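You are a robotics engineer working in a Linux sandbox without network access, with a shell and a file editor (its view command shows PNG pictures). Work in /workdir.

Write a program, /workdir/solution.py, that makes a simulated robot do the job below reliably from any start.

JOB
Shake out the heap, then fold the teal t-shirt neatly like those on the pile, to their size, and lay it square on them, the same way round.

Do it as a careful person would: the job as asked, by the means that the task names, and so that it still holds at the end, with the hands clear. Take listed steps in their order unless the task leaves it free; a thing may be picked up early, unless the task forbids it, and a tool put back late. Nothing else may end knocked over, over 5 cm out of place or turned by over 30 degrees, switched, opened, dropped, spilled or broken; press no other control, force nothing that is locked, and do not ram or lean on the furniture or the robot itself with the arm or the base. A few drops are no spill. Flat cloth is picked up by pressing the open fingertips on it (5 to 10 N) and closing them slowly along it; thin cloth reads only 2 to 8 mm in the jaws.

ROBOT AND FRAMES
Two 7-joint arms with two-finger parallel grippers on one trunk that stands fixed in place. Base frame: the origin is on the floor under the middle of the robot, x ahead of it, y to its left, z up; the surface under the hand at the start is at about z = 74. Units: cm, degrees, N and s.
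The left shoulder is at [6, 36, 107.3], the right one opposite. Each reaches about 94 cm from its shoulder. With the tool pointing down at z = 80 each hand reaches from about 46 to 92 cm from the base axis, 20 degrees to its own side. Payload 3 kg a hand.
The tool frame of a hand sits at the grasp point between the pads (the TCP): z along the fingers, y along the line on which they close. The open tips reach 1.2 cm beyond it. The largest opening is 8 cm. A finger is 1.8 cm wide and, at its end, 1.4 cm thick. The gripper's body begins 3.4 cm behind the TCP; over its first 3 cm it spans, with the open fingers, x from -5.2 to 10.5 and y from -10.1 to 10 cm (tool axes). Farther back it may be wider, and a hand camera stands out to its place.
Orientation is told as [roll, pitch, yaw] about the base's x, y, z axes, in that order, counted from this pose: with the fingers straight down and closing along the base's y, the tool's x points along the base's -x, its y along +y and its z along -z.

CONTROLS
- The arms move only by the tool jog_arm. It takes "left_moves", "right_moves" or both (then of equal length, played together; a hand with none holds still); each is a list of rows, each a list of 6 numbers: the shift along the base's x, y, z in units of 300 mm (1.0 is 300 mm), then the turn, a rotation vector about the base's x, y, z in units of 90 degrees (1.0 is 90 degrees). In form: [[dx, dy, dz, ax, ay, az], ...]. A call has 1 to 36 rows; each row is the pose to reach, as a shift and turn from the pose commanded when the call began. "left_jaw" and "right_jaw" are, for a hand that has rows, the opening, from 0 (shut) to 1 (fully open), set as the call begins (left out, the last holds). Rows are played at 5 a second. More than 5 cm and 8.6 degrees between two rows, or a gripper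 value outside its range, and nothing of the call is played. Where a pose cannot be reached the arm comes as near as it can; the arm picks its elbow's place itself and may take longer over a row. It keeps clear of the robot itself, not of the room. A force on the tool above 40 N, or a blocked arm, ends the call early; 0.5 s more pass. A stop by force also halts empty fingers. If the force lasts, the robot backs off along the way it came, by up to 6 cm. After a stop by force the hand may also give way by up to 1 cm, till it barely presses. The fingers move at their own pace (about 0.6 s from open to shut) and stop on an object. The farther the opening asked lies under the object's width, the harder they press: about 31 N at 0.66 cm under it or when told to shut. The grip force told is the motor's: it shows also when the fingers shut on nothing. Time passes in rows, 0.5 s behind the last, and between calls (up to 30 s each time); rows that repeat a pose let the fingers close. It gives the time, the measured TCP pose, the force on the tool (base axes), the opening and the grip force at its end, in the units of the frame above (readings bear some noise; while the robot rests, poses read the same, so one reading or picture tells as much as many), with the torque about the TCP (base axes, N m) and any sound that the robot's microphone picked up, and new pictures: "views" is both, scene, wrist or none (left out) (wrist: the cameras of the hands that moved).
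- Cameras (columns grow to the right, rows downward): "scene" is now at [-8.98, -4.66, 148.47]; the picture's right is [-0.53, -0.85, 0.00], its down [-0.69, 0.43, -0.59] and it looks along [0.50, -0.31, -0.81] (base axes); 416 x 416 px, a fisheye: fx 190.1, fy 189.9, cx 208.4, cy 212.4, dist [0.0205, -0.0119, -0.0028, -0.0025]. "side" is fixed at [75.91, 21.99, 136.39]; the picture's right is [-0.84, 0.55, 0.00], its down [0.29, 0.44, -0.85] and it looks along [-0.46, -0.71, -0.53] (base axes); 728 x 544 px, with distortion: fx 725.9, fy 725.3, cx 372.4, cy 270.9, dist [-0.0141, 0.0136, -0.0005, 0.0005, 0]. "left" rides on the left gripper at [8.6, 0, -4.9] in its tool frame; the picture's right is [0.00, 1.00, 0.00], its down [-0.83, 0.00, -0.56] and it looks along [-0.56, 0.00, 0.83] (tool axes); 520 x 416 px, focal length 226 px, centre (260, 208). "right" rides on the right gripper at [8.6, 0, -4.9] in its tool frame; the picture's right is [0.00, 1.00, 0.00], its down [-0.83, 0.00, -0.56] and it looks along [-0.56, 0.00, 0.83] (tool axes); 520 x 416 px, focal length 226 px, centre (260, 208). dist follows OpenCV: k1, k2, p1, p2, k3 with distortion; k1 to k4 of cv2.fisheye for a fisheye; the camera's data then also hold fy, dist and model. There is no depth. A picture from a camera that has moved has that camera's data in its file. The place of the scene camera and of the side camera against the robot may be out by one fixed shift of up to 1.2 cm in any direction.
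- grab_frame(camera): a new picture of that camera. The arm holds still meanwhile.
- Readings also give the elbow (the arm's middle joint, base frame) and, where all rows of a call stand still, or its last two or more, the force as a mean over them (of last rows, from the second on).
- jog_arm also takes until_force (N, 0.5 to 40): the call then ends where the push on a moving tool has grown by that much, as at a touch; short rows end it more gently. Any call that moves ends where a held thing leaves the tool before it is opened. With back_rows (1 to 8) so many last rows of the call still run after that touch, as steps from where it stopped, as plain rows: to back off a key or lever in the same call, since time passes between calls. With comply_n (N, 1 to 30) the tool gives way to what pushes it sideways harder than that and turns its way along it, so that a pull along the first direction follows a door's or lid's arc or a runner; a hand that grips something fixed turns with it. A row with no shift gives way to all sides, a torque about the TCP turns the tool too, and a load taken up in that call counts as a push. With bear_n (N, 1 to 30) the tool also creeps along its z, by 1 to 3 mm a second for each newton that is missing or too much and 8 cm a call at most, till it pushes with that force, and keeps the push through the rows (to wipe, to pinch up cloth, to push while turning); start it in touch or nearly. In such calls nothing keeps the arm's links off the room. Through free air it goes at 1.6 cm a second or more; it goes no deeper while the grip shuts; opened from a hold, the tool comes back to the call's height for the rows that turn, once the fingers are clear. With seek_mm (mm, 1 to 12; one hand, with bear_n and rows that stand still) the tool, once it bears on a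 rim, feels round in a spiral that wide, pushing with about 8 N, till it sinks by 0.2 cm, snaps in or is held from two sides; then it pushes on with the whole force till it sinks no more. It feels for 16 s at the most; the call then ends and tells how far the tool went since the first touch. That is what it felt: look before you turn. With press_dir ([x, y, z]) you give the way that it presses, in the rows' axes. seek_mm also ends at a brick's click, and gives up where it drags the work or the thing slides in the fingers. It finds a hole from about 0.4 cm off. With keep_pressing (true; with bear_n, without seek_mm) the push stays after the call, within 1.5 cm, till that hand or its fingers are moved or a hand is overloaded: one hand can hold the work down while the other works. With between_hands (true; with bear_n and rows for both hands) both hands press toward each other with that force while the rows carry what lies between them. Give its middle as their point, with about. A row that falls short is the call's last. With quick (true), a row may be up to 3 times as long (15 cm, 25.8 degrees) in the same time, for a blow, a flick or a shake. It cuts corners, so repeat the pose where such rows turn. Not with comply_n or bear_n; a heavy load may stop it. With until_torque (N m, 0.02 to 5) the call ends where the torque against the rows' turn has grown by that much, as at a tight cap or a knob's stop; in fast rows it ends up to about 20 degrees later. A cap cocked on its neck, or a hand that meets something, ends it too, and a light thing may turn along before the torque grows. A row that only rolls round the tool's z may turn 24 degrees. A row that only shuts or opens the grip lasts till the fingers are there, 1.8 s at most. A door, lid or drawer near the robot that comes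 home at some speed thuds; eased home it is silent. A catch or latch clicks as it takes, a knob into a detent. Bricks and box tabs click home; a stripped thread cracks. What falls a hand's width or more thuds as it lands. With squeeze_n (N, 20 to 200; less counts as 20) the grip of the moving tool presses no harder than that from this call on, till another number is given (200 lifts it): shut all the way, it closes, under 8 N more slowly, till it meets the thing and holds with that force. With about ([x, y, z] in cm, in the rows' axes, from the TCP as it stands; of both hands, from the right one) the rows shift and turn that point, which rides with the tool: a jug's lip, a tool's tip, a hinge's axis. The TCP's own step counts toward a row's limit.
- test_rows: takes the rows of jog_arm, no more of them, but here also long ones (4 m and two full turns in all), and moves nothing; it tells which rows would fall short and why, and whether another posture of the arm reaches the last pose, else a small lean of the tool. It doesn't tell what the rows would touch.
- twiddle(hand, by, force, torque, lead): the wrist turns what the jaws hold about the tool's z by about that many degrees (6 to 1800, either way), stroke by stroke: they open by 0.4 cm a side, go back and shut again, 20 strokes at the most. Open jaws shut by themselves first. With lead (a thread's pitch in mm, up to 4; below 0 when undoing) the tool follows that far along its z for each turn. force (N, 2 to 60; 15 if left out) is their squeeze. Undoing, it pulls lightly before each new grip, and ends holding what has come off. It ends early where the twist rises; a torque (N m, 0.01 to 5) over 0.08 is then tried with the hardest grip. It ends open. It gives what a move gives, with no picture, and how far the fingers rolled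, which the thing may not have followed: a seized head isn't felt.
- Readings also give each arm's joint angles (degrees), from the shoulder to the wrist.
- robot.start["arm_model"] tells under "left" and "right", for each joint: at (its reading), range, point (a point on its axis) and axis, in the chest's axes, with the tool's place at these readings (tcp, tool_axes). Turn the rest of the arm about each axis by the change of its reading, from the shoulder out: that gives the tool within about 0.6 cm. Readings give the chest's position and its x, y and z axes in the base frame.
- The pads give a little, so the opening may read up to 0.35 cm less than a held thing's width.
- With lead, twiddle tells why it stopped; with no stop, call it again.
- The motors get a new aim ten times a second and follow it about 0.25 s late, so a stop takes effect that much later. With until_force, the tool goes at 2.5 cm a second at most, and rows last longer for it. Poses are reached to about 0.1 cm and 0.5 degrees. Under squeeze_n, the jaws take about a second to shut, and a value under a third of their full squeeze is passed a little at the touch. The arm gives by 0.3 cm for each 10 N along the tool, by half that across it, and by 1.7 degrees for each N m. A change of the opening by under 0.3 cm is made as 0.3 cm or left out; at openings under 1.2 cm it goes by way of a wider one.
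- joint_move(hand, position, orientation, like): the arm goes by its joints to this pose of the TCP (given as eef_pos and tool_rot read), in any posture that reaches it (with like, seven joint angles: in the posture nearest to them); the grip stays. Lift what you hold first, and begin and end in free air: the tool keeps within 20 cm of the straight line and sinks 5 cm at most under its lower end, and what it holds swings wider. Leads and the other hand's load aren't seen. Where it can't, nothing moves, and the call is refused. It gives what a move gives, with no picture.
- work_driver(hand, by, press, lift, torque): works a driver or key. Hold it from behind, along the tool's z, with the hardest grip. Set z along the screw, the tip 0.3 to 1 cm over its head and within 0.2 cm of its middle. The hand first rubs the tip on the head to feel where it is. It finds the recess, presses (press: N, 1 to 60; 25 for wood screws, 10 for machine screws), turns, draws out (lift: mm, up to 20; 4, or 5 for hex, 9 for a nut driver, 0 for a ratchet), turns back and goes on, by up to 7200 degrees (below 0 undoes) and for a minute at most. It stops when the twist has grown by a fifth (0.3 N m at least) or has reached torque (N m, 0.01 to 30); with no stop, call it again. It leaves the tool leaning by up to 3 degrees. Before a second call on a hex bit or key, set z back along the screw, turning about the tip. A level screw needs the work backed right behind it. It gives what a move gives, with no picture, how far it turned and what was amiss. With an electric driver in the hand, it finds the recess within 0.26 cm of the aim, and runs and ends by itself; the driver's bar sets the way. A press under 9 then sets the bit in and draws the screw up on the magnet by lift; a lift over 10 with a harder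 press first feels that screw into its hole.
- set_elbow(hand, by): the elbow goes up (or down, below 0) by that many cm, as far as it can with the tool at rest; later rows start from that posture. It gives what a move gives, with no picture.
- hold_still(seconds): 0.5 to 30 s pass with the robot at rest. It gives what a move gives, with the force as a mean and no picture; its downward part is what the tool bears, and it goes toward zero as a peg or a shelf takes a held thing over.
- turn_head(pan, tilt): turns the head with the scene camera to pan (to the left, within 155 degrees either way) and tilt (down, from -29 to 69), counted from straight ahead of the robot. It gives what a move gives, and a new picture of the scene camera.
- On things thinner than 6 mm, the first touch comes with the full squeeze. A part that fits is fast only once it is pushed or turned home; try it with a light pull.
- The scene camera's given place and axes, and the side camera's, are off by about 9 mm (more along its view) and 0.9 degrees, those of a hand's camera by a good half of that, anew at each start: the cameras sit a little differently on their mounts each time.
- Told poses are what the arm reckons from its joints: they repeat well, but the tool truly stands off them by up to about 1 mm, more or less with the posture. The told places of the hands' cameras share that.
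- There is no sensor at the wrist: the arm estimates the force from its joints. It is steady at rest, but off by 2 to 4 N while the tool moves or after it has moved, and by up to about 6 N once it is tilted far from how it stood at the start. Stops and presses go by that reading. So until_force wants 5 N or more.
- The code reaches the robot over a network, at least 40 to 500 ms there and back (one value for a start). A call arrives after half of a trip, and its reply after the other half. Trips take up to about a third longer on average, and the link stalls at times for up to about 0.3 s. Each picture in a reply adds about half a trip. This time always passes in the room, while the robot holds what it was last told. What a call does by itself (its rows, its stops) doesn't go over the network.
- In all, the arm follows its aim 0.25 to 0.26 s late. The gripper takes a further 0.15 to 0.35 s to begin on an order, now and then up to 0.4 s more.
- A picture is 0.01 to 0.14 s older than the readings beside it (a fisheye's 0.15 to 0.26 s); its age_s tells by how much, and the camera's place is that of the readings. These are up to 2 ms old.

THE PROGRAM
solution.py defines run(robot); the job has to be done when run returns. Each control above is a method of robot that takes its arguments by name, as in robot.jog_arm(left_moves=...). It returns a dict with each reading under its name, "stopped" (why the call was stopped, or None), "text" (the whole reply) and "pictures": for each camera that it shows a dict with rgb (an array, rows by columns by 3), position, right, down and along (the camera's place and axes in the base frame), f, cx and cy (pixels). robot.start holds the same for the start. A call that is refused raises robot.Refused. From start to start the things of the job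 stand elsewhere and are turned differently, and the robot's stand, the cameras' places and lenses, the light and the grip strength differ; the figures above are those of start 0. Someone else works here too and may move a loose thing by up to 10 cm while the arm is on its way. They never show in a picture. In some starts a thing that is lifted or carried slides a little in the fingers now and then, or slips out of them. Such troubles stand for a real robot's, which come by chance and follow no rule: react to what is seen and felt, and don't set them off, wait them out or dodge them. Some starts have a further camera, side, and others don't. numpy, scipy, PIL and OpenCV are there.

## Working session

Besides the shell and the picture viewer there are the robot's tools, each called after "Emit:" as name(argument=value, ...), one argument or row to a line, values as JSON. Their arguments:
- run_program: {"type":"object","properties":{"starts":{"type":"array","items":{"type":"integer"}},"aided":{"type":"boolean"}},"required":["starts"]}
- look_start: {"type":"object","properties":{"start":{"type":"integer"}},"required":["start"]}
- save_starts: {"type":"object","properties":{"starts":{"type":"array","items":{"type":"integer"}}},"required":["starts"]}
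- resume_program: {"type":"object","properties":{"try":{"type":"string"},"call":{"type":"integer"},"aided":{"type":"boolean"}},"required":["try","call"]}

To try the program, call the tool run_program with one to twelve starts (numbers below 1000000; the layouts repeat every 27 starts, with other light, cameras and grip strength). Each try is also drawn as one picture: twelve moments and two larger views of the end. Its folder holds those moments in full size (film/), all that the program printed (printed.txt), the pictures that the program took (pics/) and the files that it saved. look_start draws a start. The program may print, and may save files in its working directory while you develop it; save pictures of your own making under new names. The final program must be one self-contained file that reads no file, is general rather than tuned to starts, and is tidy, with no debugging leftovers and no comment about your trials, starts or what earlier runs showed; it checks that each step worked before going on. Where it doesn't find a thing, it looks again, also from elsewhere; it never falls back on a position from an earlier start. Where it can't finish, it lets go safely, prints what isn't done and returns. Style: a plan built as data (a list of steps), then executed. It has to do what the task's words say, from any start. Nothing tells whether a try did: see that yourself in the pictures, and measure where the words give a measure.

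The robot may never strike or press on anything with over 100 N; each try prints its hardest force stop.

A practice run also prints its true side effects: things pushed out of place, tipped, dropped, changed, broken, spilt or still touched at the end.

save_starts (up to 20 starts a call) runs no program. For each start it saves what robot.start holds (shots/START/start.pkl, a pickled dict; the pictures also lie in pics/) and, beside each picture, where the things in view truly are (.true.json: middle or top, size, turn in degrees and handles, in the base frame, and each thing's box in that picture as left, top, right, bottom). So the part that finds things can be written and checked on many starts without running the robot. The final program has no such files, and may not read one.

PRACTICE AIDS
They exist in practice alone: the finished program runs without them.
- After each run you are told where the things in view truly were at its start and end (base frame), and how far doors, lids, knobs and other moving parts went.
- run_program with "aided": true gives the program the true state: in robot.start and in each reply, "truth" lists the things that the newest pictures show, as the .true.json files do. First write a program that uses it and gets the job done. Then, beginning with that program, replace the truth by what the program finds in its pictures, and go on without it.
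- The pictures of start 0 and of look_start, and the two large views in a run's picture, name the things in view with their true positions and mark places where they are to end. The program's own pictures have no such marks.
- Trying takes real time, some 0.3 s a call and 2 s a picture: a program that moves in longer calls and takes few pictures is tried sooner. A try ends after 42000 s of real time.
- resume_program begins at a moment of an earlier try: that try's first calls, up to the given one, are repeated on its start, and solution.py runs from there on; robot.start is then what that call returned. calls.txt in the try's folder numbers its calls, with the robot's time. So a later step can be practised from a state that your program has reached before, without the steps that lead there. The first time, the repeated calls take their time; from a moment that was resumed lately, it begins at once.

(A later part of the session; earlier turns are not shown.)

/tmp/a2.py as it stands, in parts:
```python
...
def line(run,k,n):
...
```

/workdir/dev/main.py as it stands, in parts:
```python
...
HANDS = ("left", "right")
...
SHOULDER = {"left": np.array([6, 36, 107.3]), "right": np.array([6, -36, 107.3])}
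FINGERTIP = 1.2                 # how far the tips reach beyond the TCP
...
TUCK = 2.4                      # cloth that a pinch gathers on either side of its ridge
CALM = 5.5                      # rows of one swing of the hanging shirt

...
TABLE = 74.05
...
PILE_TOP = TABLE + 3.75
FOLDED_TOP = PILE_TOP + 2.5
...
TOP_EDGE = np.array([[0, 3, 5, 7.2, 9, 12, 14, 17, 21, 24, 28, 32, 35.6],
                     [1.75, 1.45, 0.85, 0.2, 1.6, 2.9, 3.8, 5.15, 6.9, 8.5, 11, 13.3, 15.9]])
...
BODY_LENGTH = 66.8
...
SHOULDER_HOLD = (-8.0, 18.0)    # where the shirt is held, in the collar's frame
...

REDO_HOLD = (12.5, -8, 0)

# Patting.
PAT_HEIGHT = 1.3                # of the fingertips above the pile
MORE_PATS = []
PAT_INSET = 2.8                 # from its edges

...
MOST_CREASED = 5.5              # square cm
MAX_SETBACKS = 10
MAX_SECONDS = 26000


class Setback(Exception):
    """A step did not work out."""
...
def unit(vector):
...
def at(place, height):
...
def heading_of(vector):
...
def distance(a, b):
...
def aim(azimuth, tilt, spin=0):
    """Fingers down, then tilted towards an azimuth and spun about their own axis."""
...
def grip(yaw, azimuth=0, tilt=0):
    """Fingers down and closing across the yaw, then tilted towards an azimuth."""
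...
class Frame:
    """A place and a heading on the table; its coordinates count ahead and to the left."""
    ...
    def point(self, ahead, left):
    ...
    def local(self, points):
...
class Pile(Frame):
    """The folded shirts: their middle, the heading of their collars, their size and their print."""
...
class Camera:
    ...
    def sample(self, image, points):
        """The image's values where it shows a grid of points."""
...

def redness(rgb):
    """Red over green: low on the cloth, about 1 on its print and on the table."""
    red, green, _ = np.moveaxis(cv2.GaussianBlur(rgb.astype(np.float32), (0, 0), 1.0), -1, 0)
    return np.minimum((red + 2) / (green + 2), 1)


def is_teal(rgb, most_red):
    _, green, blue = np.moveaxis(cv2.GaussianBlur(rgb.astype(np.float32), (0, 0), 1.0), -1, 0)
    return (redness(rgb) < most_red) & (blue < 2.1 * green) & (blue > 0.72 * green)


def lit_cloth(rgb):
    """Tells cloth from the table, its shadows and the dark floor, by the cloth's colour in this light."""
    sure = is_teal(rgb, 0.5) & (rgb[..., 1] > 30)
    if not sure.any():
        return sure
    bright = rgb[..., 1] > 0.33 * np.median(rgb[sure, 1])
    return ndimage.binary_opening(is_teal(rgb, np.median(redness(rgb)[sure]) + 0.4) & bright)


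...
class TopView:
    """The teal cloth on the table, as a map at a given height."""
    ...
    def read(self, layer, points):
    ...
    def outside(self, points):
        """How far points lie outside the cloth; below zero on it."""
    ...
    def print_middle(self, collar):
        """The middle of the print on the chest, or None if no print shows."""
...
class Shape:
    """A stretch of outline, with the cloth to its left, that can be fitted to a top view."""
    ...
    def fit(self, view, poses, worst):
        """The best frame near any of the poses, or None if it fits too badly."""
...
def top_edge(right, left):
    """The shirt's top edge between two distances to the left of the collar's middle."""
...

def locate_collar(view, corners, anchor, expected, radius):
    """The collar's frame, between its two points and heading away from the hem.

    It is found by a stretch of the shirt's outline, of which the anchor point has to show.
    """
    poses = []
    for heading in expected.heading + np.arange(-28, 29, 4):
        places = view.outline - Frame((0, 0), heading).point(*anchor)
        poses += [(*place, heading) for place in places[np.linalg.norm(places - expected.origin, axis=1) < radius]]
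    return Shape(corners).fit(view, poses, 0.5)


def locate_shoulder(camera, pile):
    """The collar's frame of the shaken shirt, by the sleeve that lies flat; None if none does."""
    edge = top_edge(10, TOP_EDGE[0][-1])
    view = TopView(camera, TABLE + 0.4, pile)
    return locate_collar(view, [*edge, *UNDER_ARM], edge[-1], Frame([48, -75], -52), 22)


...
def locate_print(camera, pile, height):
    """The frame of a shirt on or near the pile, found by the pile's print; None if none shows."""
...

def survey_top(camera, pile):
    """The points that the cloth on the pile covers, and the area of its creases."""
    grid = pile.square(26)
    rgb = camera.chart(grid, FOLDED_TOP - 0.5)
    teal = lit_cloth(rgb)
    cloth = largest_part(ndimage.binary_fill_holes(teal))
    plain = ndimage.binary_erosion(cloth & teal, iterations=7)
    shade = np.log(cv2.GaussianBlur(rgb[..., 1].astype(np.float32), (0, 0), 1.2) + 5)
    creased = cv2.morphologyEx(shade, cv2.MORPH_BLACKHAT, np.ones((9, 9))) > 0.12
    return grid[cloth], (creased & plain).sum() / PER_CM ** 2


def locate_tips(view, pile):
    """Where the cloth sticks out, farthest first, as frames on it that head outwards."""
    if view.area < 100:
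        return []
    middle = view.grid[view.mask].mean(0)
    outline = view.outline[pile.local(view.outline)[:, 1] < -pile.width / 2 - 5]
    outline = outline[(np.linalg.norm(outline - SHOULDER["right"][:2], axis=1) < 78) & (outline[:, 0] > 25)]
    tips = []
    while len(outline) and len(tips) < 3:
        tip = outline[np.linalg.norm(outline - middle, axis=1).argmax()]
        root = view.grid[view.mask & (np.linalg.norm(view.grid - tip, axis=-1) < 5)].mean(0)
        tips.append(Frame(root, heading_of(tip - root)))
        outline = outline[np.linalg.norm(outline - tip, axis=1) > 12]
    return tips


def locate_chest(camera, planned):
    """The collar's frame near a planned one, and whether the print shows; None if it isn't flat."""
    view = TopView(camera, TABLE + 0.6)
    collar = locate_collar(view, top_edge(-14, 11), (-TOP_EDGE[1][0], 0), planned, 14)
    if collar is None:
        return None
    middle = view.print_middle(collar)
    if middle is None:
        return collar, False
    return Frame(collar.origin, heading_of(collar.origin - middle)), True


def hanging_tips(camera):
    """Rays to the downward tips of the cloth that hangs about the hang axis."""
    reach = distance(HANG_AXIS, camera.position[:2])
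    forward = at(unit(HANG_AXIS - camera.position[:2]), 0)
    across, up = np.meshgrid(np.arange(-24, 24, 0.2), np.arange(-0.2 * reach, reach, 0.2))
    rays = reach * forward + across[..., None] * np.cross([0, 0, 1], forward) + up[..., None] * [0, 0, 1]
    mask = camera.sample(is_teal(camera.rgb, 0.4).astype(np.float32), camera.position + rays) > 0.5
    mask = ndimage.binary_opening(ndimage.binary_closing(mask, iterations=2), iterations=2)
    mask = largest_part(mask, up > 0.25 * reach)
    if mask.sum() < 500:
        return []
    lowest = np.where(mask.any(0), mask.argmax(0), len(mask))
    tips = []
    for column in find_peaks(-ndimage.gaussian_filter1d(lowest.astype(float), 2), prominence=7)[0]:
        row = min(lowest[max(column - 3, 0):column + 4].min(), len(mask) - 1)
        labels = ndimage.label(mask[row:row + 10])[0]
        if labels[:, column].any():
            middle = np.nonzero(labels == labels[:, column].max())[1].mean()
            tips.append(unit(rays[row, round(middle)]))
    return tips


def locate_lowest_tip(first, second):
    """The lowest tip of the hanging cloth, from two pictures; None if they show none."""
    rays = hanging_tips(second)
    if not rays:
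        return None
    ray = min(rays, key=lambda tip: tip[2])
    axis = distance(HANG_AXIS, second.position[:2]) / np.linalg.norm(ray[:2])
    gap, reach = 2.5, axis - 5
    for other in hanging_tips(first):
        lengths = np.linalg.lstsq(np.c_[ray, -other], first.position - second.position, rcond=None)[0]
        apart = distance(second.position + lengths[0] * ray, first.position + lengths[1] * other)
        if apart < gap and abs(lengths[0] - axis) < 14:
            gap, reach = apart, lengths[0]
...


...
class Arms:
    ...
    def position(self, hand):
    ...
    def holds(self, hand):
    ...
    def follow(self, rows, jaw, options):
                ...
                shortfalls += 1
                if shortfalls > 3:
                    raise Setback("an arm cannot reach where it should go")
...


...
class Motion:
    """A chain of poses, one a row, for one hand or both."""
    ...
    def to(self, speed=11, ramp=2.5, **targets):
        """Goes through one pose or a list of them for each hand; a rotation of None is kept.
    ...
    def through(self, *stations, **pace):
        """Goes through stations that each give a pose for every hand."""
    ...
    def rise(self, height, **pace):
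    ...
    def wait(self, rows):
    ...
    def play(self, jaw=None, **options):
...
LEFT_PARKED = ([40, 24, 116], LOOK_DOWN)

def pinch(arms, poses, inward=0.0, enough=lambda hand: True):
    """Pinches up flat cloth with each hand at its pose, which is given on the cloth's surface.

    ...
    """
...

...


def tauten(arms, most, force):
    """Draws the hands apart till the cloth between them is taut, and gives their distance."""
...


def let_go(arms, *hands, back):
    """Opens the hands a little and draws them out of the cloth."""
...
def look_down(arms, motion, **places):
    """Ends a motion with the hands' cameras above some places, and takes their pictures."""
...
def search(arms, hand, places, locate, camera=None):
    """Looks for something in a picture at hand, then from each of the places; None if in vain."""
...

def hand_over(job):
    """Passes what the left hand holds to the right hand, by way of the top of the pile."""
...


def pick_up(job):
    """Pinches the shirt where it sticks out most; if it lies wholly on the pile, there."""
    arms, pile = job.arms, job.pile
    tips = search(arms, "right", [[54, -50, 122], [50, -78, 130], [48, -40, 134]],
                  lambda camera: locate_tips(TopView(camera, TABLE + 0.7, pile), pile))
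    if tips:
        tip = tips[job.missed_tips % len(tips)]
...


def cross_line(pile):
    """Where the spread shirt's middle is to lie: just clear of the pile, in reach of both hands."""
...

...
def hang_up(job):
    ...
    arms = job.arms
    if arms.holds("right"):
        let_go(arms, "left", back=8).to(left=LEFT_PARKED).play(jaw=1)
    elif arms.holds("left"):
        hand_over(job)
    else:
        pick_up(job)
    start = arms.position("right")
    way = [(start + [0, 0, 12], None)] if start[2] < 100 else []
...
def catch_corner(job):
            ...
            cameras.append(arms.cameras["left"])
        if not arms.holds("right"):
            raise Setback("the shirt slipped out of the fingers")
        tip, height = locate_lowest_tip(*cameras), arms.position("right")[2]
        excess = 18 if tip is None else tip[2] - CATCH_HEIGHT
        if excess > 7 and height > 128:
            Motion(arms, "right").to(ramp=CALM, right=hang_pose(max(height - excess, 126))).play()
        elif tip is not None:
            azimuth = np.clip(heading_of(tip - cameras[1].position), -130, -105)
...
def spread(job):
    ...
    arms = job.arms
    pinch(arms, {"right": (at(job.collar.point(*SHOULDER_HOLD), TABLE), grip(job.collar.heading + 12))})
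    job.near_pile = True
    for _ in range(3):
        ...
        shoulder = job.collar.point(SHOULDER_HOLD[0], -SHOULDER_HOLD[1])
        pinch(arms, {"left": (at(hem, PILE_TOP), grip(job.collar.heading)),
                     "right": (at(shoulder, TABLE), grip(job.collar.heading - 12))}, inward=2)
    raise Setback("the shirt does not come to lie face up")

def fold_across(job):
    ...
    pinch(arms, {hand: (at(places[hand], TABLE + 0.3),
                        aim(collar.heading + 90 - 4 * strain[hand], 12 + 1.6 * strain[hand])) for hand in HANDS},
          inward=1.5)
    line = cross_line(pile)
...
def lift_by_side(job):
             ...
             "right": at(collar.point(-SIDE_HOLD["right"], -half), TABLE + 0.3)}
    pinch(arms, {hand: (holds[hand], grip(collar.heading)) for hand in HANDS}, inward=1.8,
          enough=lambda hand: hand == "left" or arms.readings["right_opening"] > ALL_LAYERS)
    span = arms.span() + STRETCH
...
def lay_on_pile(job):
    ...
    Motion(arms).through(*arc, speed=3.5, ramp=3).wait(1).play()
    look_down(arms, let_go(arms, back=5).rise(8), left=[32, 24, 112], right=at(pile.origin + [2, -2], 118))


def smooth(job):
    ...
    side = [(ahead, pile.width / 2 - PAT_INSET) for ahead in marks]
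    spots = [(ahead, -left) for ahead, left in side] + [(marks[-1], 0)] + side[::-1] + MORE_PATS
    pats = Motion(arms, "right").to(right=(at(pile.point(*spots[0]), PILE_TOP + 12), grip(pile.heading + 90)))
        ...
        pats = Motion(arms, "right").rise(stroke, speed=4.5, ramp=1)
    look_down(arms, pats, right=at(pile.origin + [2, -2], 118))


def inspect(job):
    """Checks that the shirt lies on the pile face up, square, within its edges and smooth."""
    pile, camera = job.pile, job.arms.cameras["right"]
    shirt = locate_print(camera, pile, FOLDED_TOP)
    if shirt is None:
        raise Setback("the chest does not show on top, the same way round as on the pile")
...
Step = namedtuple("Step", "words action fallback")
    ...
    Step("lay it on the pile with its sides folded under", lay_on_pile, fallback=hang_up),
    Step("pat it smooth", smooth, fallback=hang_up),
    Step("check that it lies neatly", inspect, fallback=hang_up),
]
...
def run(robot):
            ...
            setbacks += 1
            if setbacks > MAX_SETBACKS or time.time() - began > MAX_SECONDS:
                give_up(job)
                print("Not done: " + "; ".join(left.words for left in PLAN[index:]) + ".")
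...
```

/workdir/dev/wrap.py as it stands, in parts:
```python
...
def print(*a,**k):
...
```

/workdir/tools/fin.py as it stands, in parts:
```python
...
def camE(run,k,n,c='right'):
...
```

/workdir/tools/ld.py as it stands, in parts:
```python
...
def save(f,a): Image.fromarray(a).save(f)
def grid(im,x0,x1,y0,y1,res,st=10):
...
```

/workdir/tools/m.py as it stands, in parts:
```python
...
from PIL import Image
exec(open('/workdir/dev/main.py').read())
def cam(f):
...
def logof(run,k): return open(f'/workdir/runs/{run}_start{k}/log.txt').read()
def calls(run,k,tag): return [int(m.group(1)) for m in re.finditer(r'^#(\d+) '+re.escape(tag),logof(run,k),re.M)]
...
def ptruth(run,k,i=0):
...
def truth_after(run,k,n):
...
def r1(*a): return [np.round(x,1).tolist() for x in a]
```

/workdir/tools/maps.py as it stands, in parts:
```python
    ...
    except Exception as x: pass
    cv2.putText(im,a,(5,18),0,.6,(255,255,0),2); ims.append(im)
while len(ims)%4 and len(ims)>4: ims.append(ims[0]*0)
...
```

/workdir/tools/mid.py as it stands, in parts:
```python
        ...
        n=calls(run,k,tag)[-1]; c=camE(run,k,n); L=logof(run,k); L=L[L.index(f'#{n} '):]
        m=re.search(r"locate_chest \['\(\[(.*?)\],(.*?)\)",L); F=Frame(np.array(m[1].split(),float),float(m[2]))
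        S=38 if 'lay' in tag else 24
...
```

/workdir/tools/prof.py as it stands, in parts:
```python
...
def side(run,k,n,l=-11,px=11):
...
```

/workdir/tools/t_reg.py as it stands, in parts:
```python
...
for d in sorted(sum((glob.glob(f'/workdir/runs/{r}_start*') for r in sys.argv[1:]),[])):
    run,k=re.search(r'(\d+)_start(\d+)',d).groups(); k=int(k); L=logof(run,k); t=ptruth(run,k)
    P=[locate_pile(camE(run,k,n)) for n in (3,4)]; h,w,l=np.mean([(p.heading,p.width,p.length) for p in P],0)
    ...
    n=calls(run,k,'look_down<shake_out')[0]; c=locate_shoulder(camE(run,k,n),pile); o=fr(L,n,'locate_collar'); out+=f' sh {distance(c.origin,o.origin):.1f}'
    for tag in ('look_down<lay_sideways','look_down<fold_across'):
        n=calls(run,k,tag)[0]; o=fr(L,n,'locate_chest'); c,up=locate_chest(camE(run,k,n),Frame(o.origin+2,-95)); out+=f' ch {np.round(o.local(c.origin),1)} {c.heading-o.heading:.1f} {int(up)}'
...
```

View /tmp/n16.png

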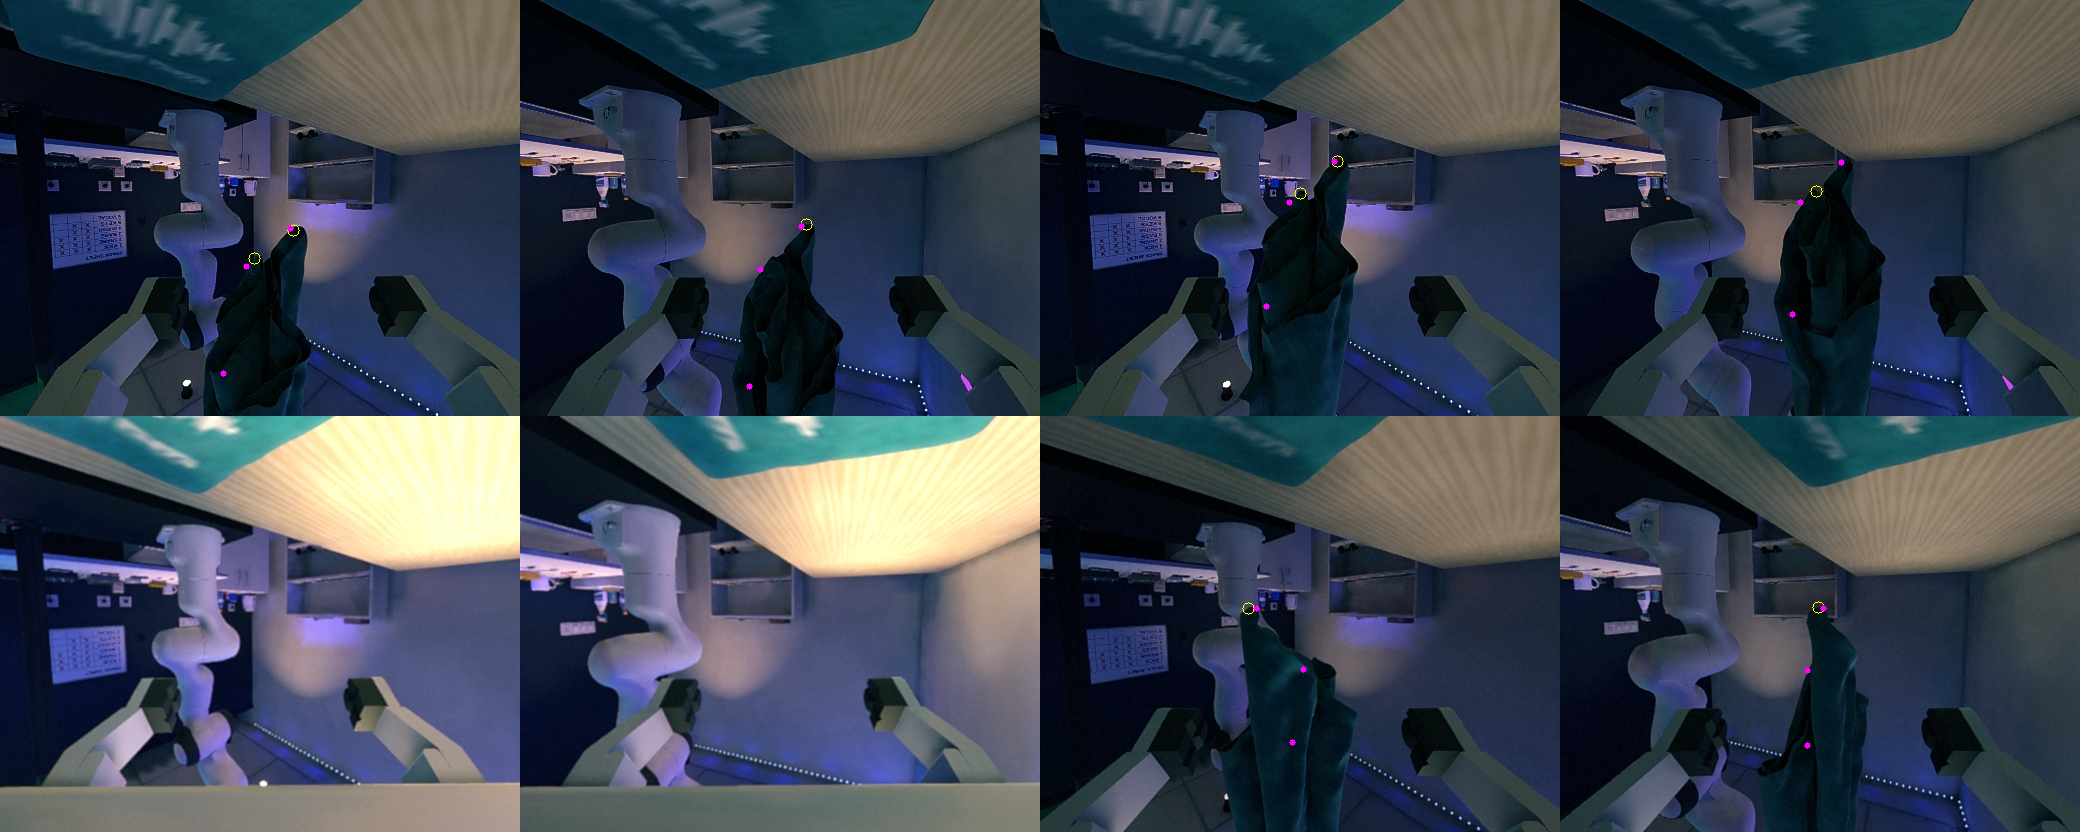

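```bash
cd /workdir && cat > /tmp/t3.py <<'E'
exec(open('/workdir/tools/fin.py').read().split("if __name__")[0])
ims=[]
for k,n in ((208,36),(208,35),(208,12),(208,11)):
    c=camE('033',k,n,'left'); im=(255*(c.rgb/255.)**.4).astype(np.uint8)
    m=is_teal(c.rgb,0.4); m2=im.copy(); m2[m]=(255,255,0)
    ims.append(np.vstack([im,m2]))
    if n==36:
        g=cv2.GaussianBlur(c.rgb.astype(np.float32),(0,0),1.0)
        for y in range(158,215,5): print(y,[tuple(g[y,x].round().astype(int).tolist()) for x in range(264,292,4)])
Image.fromarray(np.hstack(ims)).save('/tmp/n16.png')
E
python /tmp/t3.py
```

```text
158 [(27, 33, 35), (26, 32, 35), (25, 31, 36), (36, 45, 61), (16, 28, 50), (13, 26, 42), (10, 19, 29)]
163 [(42, 47, 56), (37, 43, 51), (38, 42, 52), (37, 45, 62), (15, 30, 44), (1, 11, 13), (0, 6, 6)]
168 [(36, 44, 53), (37, 46, 53), (35, 44, 51), (32, 41, 53), (3, 17, 20), (1, 10, 11), (1, 4, 4)]
173 [(41, 47, 55), (43, 49, 57), (22, 33, 38), (2, 18, 22), (3, 16, 19), (4, 14, 15), (2, 7, 10)]
178 [(41, 47, 53), (17, 24, 29), (2, 15, 19), (1, 14, 18), (1, 12, 15), (2, 12, 13), (7, 26, 34)]
183 [(16, 21, 25), (0, 7, 9), (1, 8, 11), (1, 9, 13), (1, 9, 11), (4, 20, 25), (7, 33, 43)]
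188 [(14, 19, 21), (0, 5, 5), (1, 5, 6), (1, 6, 8), (1, 7, 10), (5, 29, 37), (4, 27, 37)]
193 [(5, 12, 13), (3, 7, 8), (1, 3, 3), (0, 3, 3), (0, 3, 4), (6, 26, 33), (4, 26, 35)]
198 [(5, 19, 19), (2, 6, 7), (1, 5, 5), (0, 2, 2), (0, 1, 2), (3, 14, 17), (5, 27, 37)]
203 [(2, 12, 12), (4, 10, 10), (1, 5, 5), (1, 6, 7), (1, 3, 4), (1, 5, 7), (7, 26, 33)]
208 [(1, 10, 10), (4, 9, 8), (0, 4, 3), (1, 4, 5), (1, 6, 7), (1, 5, 6), (1, 7, 10)]
213 [(0, 4, 5), (3, 9, 9), (1, 5, 5), (0, 4, 4), (1, 5, 6), (1, 6, 7), (2, 6, 7)]
```

View /tmp/n16.png

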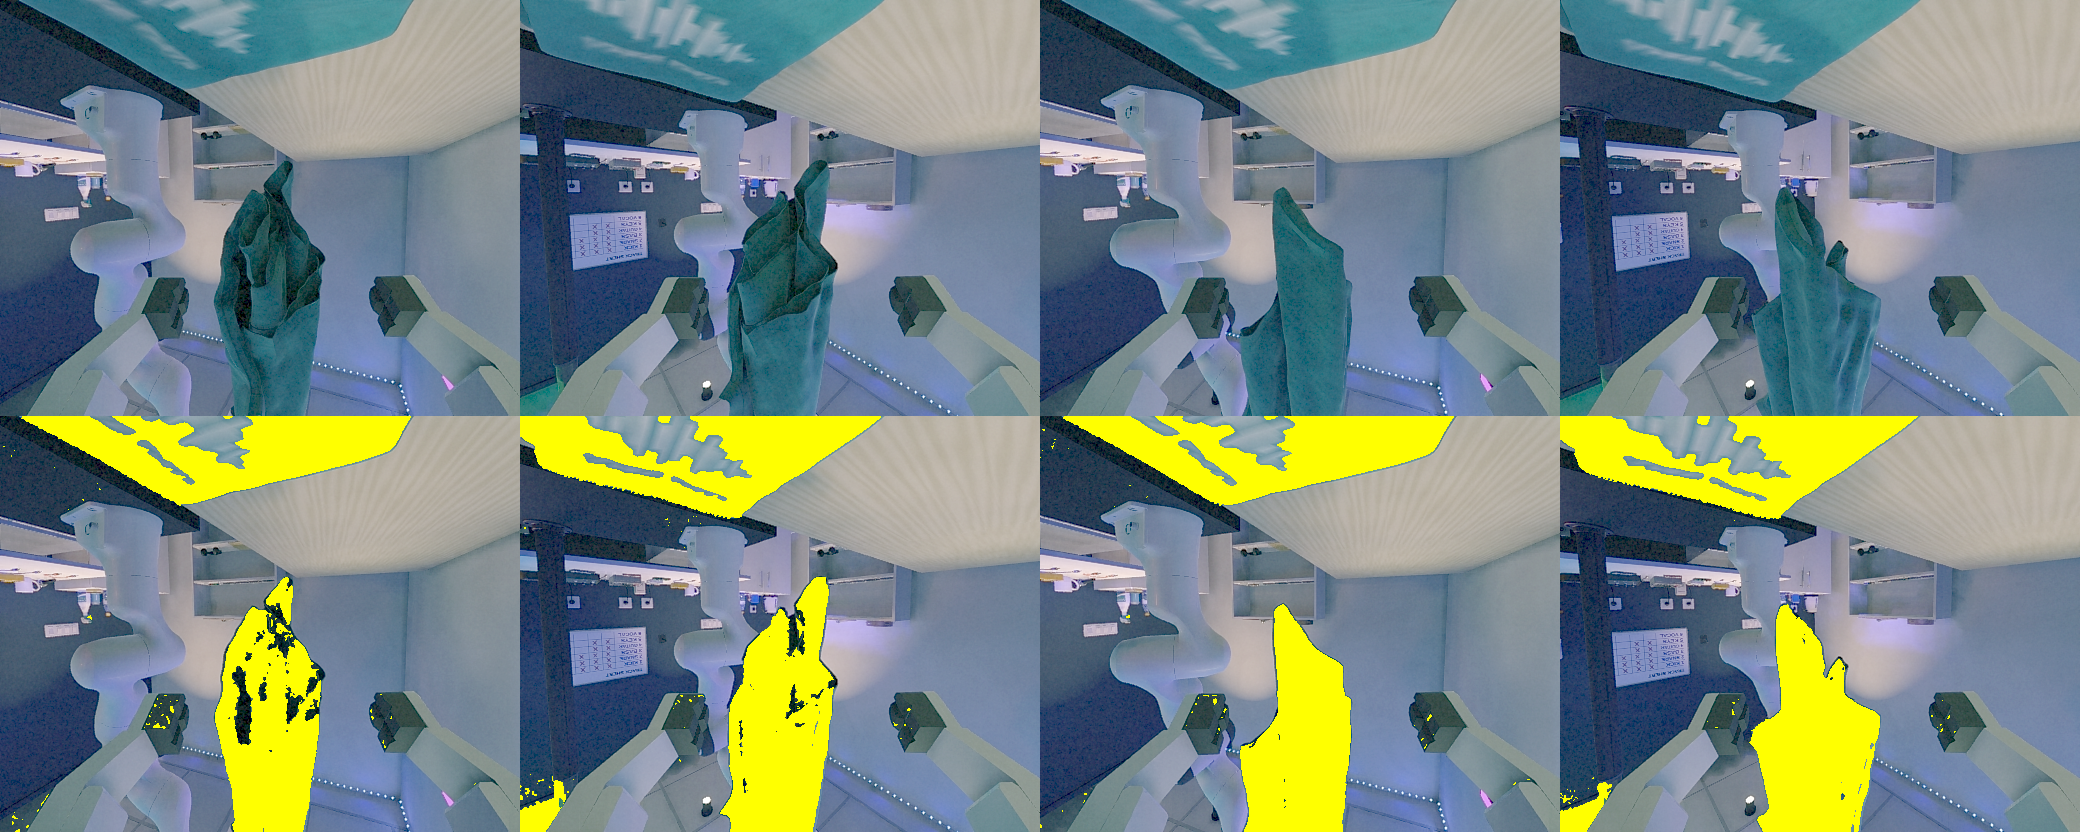

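```bash
cd /workdir && cp dev/main.py dev/main_033.py && cat > /tmp/ed.py <<'E'
s=open('/workdir/dev/main.py').read()
def rep(a,b,n=1):
    global s
    assert s.count(a)==n,(s.count(a),a)
    s=s.replace(a,b)
def between(a,b,new):
    global s
    i=s.index(a); j=s.index(b,i); s=s[:i]+new+s[j:]

rep('''REDO_HOLD = (12.5, -8, 0)

''','')
rep('MORE_PATS = []\n','')
rep(' + side[::-1] + MORE_PATS',' + side[::-1]')
rep('''MAX_SETBACKS = 10
MAX_SECONDS = 26000
''','''MAX_SETBACKS = 12
ONE_GO = 200                    # seconds on the robot's clock that a fresh start takes
MAX_SECONDS = 38000             # of real time
''')
rep('''CALM = 5.5 ''','''INWARD = 1.8                    # how far a pinch that failed moves onto the cloth
CALM = 5.5 ''')

# seeing
rep('''def redness(rgb):
    """Red over green: low on the cloth, about 1 on its print and on the table."""
    red, green, _ = np.moveaxis(cv2.GaussianBlur(rgb.astype(np.float32), (0, 0), 1.0), -1, 0)
''','''def channels(rgb):
    return np.moveaxis(cv2.GaussianBlur(rgb.astype(np.float32), (0, 0), 1.0), -1, 0)


def redness(rgb):
    """Red over green: low on the cloth, about 1 on its print and on the table."""
    red, green, _ = channels(rgb)
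''')
rep('''    _, green, blue = np.moveaxis(cv2.GaussianBlur(rgb.astype(np.float32), (0, 0), 1.0), -1, 0)
''','''    _, green, blue = channels(rgb)
''')
rep('''def lit_cloth(rgb):''','''def shaded_cloth(rgb):
    """Cloth that is seen from below, where its folds are all but black."""
    red, green, blue = channels(rgb)
    return is_teal(rgb, 0.4) | ((green < 10) & (red < 0.6 * green + 0.5) & (blue < green + 3))


def lit_cloth(rgb):''')
rep('camera.sample(is_teal(camera.rgb, 0.4).astype','camera.sample(shaded_cloth(camera.rgb).astype')
rep('def locate_collar(view, corners, anchor, expected, radius):','def locate_collar(view, corners, anchor, expected, radius, worst):')
rep('Shape(corners).fit(view, poses, 0.5)','Shape(corners).fit(view, poses, worst)')
rep('Frame([48, -75], -52), 22)','Frame([48, -75], -52), radius=22, worst=0.3)')
between('def locate_tips(','def hanging_tips(','''def locate_tips(view, pile):
    """Where the cloth sticks out, farthest first, as frames on it that head outwards.

    Of cloth that is drawn out into a rope only the flaps count, since lifting one unwraps it.
    The bunched tip of a heap is taken near its end; flat cloth needs room for both fingers.
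    """
    if view.area < 100:
        return []
    cells = view.grid[view.mask]
    spreads, axes = np.linalg.eigh(np.cov(cells.T))
    if spreads[1] > 2.2 * spreads[0]:
        axes = axes[:, :1]
    size = 5 if view.area < 550 else 9
    outline = view.outline[pile.local(view.outline)[:, 1] < -pile.width / 2 - 7.5]
    outline = outline[(np.linalg.norm(outline - SHOULDER["right"][:2], axis=1) < 78) & (outline[:, 0] > 25)]
    tips = []
    while len(outline) and len(tips) < 3:
        tip = outline[np.linalg.norm((outline - cells.mean(0)) @ axes, axis=1).argmax()]
        root = cells[np.linalg.norm(cells - tip, axis=1) < size].mean(0)
        tips.append(Frame(root, heading_of(tip - root)))
        outline = outline[np.linalg.norm(outline - tip, axis=1) > 12]
    return tips


def locate_chest(camera, planned):
    """The collar's frame near a planned one, and whether the print shows; None if it isn't flat."""
    view = TopView(camera, TABLE + 0.6)
    collar = locate_collar(view, top_edge(-14, 11), (-TOP_EDGE[1][0], 0), planned, radius=14, worst=0.5)
    if collar is None:
        return None
    middle = view.print_middle(collar)
    if middle is not None:
        collar = Frame(collar.origin, heading_of(collar.origin - middle))
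    if view.outside([collar.point(-29, -18), collar.point(-29, 14)]).max() > 0:
        return None
    return collar, middle is not None


''')

# moving and handling
rep('if shortfalls > 3:','if shortfalls > 5:')
between('def pinch(','def tauten(','''def pinch(arms, poses, centre=None, unsure=0.0, enough=lambda hand: True):
    """Pinches up cloth with each hand at its pose, which is given on the cloth's surface.

    Where the surface may be higher by `unsure`, the fingers feel their way down from there.
    A hand that comes up empty, or at first without `enough`, spreads the cloth again and has
    another go: harder, and nearer to the `centre` of the cloth or to the other hand.
    """
    def above(height):
        return {hand: (poses[hand][0] + [0, 0, FINGERTIP + unsure + height], poses[hand][1]) for hand in hands}

    hands = list(poses)
    if centre is None:
        centre = (poses["left"][0] + poses["right"][0])[:2] / 2
    Motion(arms, *hands).through(above(9)).through(above(1.1), speed=4, ramp=2).wait(1).play(jaw=1)
    for attempt, force in enumerate((8, 9, 10)):
        Motion(arms, *hands).wait(8 + round(3 * unsure)).play(bear_n=force)
        Motion(arms, *hands).wait(1).play(jaw=0, bear_n=force)
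        hands = [hand for hand in poses if not arms.holds(hand) or not (attempt or enough(hand))]
        if not hands:
            return
        poses = {hand: (place + at(INWARD * unit(centre - place[:2]), 0), turn)
                 for hand, (place, turn) in poses.items()}
        Motion(arms, *hands).wait(6).play(jaw=1, bear_n=force)
        retreat = Motion(arms, *hands).rise(2.5, speed=2, ramp=1)
        retreat.through(above(2.5), above(1.1), speed=3, ramp=1).play()
    raise Setback("the fingers did not get hold of the cloth")


''')
between('def hand_over(','def cross_line(','''def put_down(arms):
    """The left hand draws what it holds off the pile, lowers it and lets go."""
    if arms.position("right")[1] > -60:
        look_down(arms, Motion(arms, "right").rise(8), right=[48, -72, 124])
    height = np.clip(arms.position("left")[2], 92, 125)
    way = [([40, -34, height], aim(-70, 40)), ([40, -38, 86], None)]
    Motion(arms, "left").to(speed=7, left=way).play()
    let_go(arms, "left", back=7).to(left=LEFT_PARKED).play(jaw=0.45)


def pick_up(job):
    """Pinches the shirt where it sticks out most; if it lies wholly on the pile, by the collar."""
    arms, pile = job.arms, job.pile
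    tips = search(arms, "right", [[54, -50, 122], [50, -78, 130], [48, -40, 134]],
                  lambda camera: locate_tips(TopView(camera, TABLE + 0.7, pile), pile))
    if tips:
        tip = tips[job.missed_tips % len(tips)]
        pose, centre = (at(tip.origin, TABLE), grip((tip.heading + 30) % 180 - 30)), tip.point(-10, 0)
    elif job.near_pile:
        pose, centre = (at(pile.point(pile.length / 2 - 3.8, -5.5), PILE_TOP), grip(pile.heading)), pile.origin
    else:
        raise Setback("the shirt is nowhere to be seen")
    try:
        pinch(arms, {"right": pose}, centre, unsure=5.5)
    except Setback:
        job.missed_tips += 1
        raise


''')
rep('''    if arms.holds("right"):
        let_go(arms, "left", back=8).to(left=LEFT_PARKED).play(jaw=1)
    elif arms.holds("left"):
        hand_over(job)
    else:
        pick_up(job)
''','''    if not arms.holds("right"):
        if arms.holds("left"):
            put_down(arms)
        pick_up(job)
    elif arms.holds("left"):
        let_go(arms, "left", back=8).to(left=LEFT_PARKED).play(jaw=1)
''')
rep('''    pinch(arms, {"right": (at(job.collar.point(*SHOULDER_HOLD), TABLE), grip(job.collar.heading + 12))})
''','''    shoulder = at(job.collar.point(*SHOULDER_HOLD), TABLE), grip(job.collar.heading + 12)
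    pinch(arms, {"right": shoulder}, job.collar.point(-30, 10))
''')
rep('''        pinch(arms, {"left": (at(hem, PILE_TOP), grip(job.collar.heading)),
                     "right": (at(shoulder, TABLE), grip(job.collar.heading - 12))}, inward=2)
''','''        pinch(arms, {"left": (at(hem, TABLE), grip(job.collar.heading)),
                     "right": (at(shoulder, TABLE), grip(job.collar.heading - 12))},
              job.collar.point(-BODY_LENGTH / 2, 0), unsure=4.5)
''')
rep('''12 + 1.6 * strain[hand])) for hand in HANDS},
          inward=1.5)''','''12 + 1.6 * strain[hand])) for hand in HANDS})''')
rep('''for hand in HANDS}, inward=1.8,
''','''for hand in HANDS},
''')
rep('''    look_down(arms, let_go(arms, back=5).rise(8), left=[32, 24, 112], right=at(pile.origin + [2, -2], 118))
''','''

def release(job):
    look_down(job.arms, let_go(job.arms, back=5).rise(8), left=[32, 24, 112], right=at(job.pile.origin + [2, -2], 110))
''')
rep('''    look_down(arms, pats, right=at(pile.origin + [2, -2], 118))
''','''    pats.play()
''')
rep('''    pile, camera = job.pile, job.arms.cameras["right"]
    shirt = locate_print(camera, pile, FOLDED_TOP)
''','''    arms, pile = job.arms, job.pile
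    shirt = search(arms, "right", [at(pile.origin + [2, -2], 118), at(pile.origin + [6, -6], 124)],
                   lambda camera: locate_print(camera, pile, FOLDED_TOP))
''')
rep('survey_top(camera, pile)\n    overhang','survey_top(arms.cameras["right"], pile)\n    overhang')
rep('''    Step("pat it smooth", smooth, fallback=hang_up),
''','''    Step("let go of it", release, fallback=release),
    Step("pat it smooth", smooth, fallback=inspect),
''')
rep('''            if setbacks > MAX_SETBACKS or time.time() - began > MAX_SECONDS:
''','''            finish = (time.time() - began) * (1 + ONE_GO / max(job.arms.readings["t"], ONE_GO))
            if setbacks > MAX_SETBACKS or (step.fallback is hang_up and finish > MAX_SECONDS):
''')
open('/workdir/dev/main.py','w').write(s)
E
python /tmp/ed.py && cat > /tmp/t4.py <<'E'
exec(open('/workdir/tools/fin.py').read().split("if __name__")[0])
# lowest tip against truth, and chest check, on every recorded picture
for d in sorted(glob.glob('/workdir/runs/03[013]_start*')):
    run,k=re.search(r'(\d+)_start(\d+)',d).groups(); k=int(k); L=logof(run,k); out=[]; cur=None
    for l in L.split('\n'):
        m=re.match(r'#(\d+) ',l)
        if m: cur=int(m[1])
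        if 'locate_lowest_tip' in l:
            try:
                t=locate_lowest_tip(camE(run,k,cur-1,'left'),camE(run,k,cur,'left')); cs,nk=truth_after(run,k,cur); lo=cs[cs[:,2].argmin()]
                out.append('-' if t is None else '%.1f'%distance(t,lo))
            except Exception as x: out.append('x')
    out.append('| chest')
    for n in calls(run,k,'look_down<lay_sideways')+calls(run,k,'look_down<fold_across'):
        m=re.search(r"locate_chest \['\(\[(.*?)\],(.*?)\)",L[L.index(f'#{n} '):][:1500])
        if not m: continue
        o=Frame(np.array(m[1].split(),float),float(m[2])); c=camE(run,k,n); r=locate_chest(c,Frame(o.origin+1,-95)); v=TopView(c,TABLE+.6)
        out.append(f"{n}:{'None' if r is None else 'ok'}{v.outside([o.point(-29,-18),o.point(-29,14)]).round(1)}")
    print(run,k,*out)
E
python /tmp/t4.py
```

```text
030 0 0.6 | chest 24:ok[-7.1 -6.5] 30:ok[-7.3 -8.5]
030 1 1.3 | chest 24:ok[-6.4 -6.9] 30:ok[-10.3  -8.9]
030 13 0.8 | chest 24:ok[-6.8 -6.3] 30:ok[-7.9 -7.8]
030 15 1.0 | chest 24:ok[-7.3 -5.3] 30:ok[-7.7 -7.7]
030 17 1.6 | chest 24:ok[-6.6 -5.3] 30:ok[-3.7 -8.1]
030 18 2.0 | chest 24:ok[-6.6 -6.6] 30:ok[-9.3 -8.3]
030 19 1.1 | chest 24:ok[-7.  -5.7] 30:ok[-8.1 -8.3]
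030 23 1.2 | chest 24:ok[-7.2 -7.3] 30:ok[-5.7 -8.8]
030 3 1.0 | chest 24:ok[-7.1 -6.7] 30:ok[-6.3 -7.9]
030 4 1.7 | chest 24:ok[-7.3 -5.4] 30:ok[-8.3 -7.8]
030 7 0.9 | chest 24:ok[-6.9 -6.6] 30:ok[-5.3 -7.7]
030 9 0.6 | chest 24:ok[-6.6 -6.6] 30:ok[-9.3 -8.4]
031 1 1.0 | chest 24:ok[-7.  -6.6] 30:ok[-7.7 -8.4]
031 13 1.8 | chest 24:ok[-7.3 -6. ] 30:ok[-8.4 -7.8]
031 15 1.1 | chest 24:ok[-7.4 -7.6] 30:ok[-8.6 -8.8]
031 17 1.6 | chest 25:ok[-6.5 -2.8] 31:ok[-6.  -6.3]
031 18 0.9 | chest 24:ok[-7.1 -7.3] 30:ok[-8.9 -8.2]
031 19 0.6 | chest 24:ok[-7.1 -6.6] 30:ok[-7.8 -7.4]
031 2 2.3 | chest 24:ok[-6.7 -6. ] 30:ok[-9.1 -6.9]
031 21 1.6 | chest 24:ok[-6.8 -6.9] 30:ok[-9.  -6.6]
031 23 1.2 | chest 24:ok[-7.  -6.7] 30:ok[-5.6 -8.8]
031 4 1.7 | chest 24:ok[-6.6 -7.1] 30:ok[-9.5 -8.5]
031 7 1.6 | chest 24:ok[-6.6 -6.7] 30:ok[-5.5 -8.2]
031 9 0.6 | chest 24:ok[-7.  -5.9] 30:ok[-8.6 -8. ]
033 10 0.7 | chest 25:ok[-7.3 -5.3] 31:ok[-7.4 -7. ]
033 15 1.5 | chest 24:ok[-7.3 -5.2] 30:ok[-8.1 -6.1]
033 17 1.6 1.0 1.7 1.3 2.5 | chest 84:None[ 2.2 -4.5]
033 19 1.5 15.3 7.7 5.9 2.8 | chest 24:ok[-6.7 -5.6] 30:ok[-8.  -6.7]
033 20 1.4 2.7 | chest 24:ok[-6.7 -5.8] 30:ok[-9.9 -7.4]
033 208 1.9 0.9 0.9 3.0 3.2 2.2 1.2 | chest
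033 213 1.1 | chest 24:ok[-7.2 -5.8] 30:ok[-8.7 -6.7]
033 23 1.5 | chest 24:ok[-6.9 -7.3] 30:ok[-5.9 -7.9]
033 24 1.3 - 5.0 3.9 | chest 25:ok[-7.3 -4.3] 31:ok[-7.7 -6.7]
033 5 1.7 | chest 24:ok[-6.5 -6.5] 30:ok[-10.4  -7. ]
033 7 1.7 | chest 24:ok[-6.5 -6.5] 30:ok[-6.2 -7.6]
033 9 1.3 1.5 3.5 | chest 56:ok[-5.4 -4.1] 62:ok[-8.2 -7. ]
```

```bash
cd /workdir && sed -i 's/if setbacks > MAX_SETBACKS or (step.fallback is hang_up and finish > MAX_SECONDS):/if setbacks > MAX_SETBACKS or finish > MAX_SECONDS:/' dev/main.py && python - <<'E'
s=open('/workdir/tools/maps.py').read()
s=s.replace("    cv2.putText(im,a,","""    t=ptruth(run,k); pile=Pile(t.origin,t.heading,27.6,35.7); v=TopView(c,TABLE+.7,pile)
    for i,f in enumerate(locate_tips(v,pile)): cv2.line(im,P(f.point(0,4.7)),P(f.point(0,-4.7)),(255,255,0) if i==0 else (255,255,255),2 if i==0 else 1)
    cv2.putText(im,a,""")
open('/workdir/tools/maps.py','w').write(s)
E
python tools/maps.py /tmp/n15.png 033:7:17 033:7:24 033:17:29 033:17:44 033:17:59 033:19:62 033:17:84 033:208:70 033:19:78 033:20:63 033:20:70 033:24:70 033:208:41 033:208:57 033:208:19 033:9:6
cat > /tmp/t5.py <<'E'
exec(open('/workdir/tools/fin.py').read().split("if __name__")[0])
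for d in sorted(glob.glob('/workdir/runs/03[013]_start*')):
    run,k=re.search(r'(\d+)_start(\d+)',d).groups(); k=int(k); t=ptruth(run,k); pile=Pile(t.origin,t.heading,27.6,35.7)
    f=locate_tips(TopView(camE(run,k,calls(run,k,'look_down<pick_up')[0]),TABLE+.7,pile),pile)[0]; print(*r1(f.origin,f.heading),end='; ')
E
python /tmp/t5.py
```

```text
[52.9, -51.5] -114.5; [52.7, -51.4] -116.8; [52.6, -51.6] -115.2; [52.7, -51.6] -116.3; [52.6, -51.6] -115.3; [52.7, -51.3] -116.1; [52.8, -51.4] -118.2; [52.8, -51.5] -113.0; [52.8, -51.5] -113.0; [52.8, -51.4] -118.7; [52.7, -51.6] -115.5; [52.8, -51.5] -111.9; [52.8, -51.5] -112.3; [52.7, -51.6] -116.7; [52.7, -51.6] -115.5; [52.5, -51.6] -117.9; [52.8, -51.4] -118.0; [52.7, -51.4] -117.5; [52.8, -51.4] -118.5; [52.6, -51.5] -114.2; [52.8, -51.5] -112.5; [52.6, -51.4] -120.2; [52.6, -51.5] -114.7; [52.6, -51.5] -114.7; [52.6, -51.5] -113.0; [52.7, -51.6] -116.8; [52.7, -51.6] -117.0; [52.8, -51.5] -112.4; [52.7, -51.3] -116.1; [52.6, -51.4] -119.6; [52.8, -51.5] -113.0; [52.6, -51.4] -120.1; [52.6, -51.5] -113.2; [52.6, -51.4] -120.4; [52.8, -51.7] -111.6; [52.6, -51.6] -114.8; 
```

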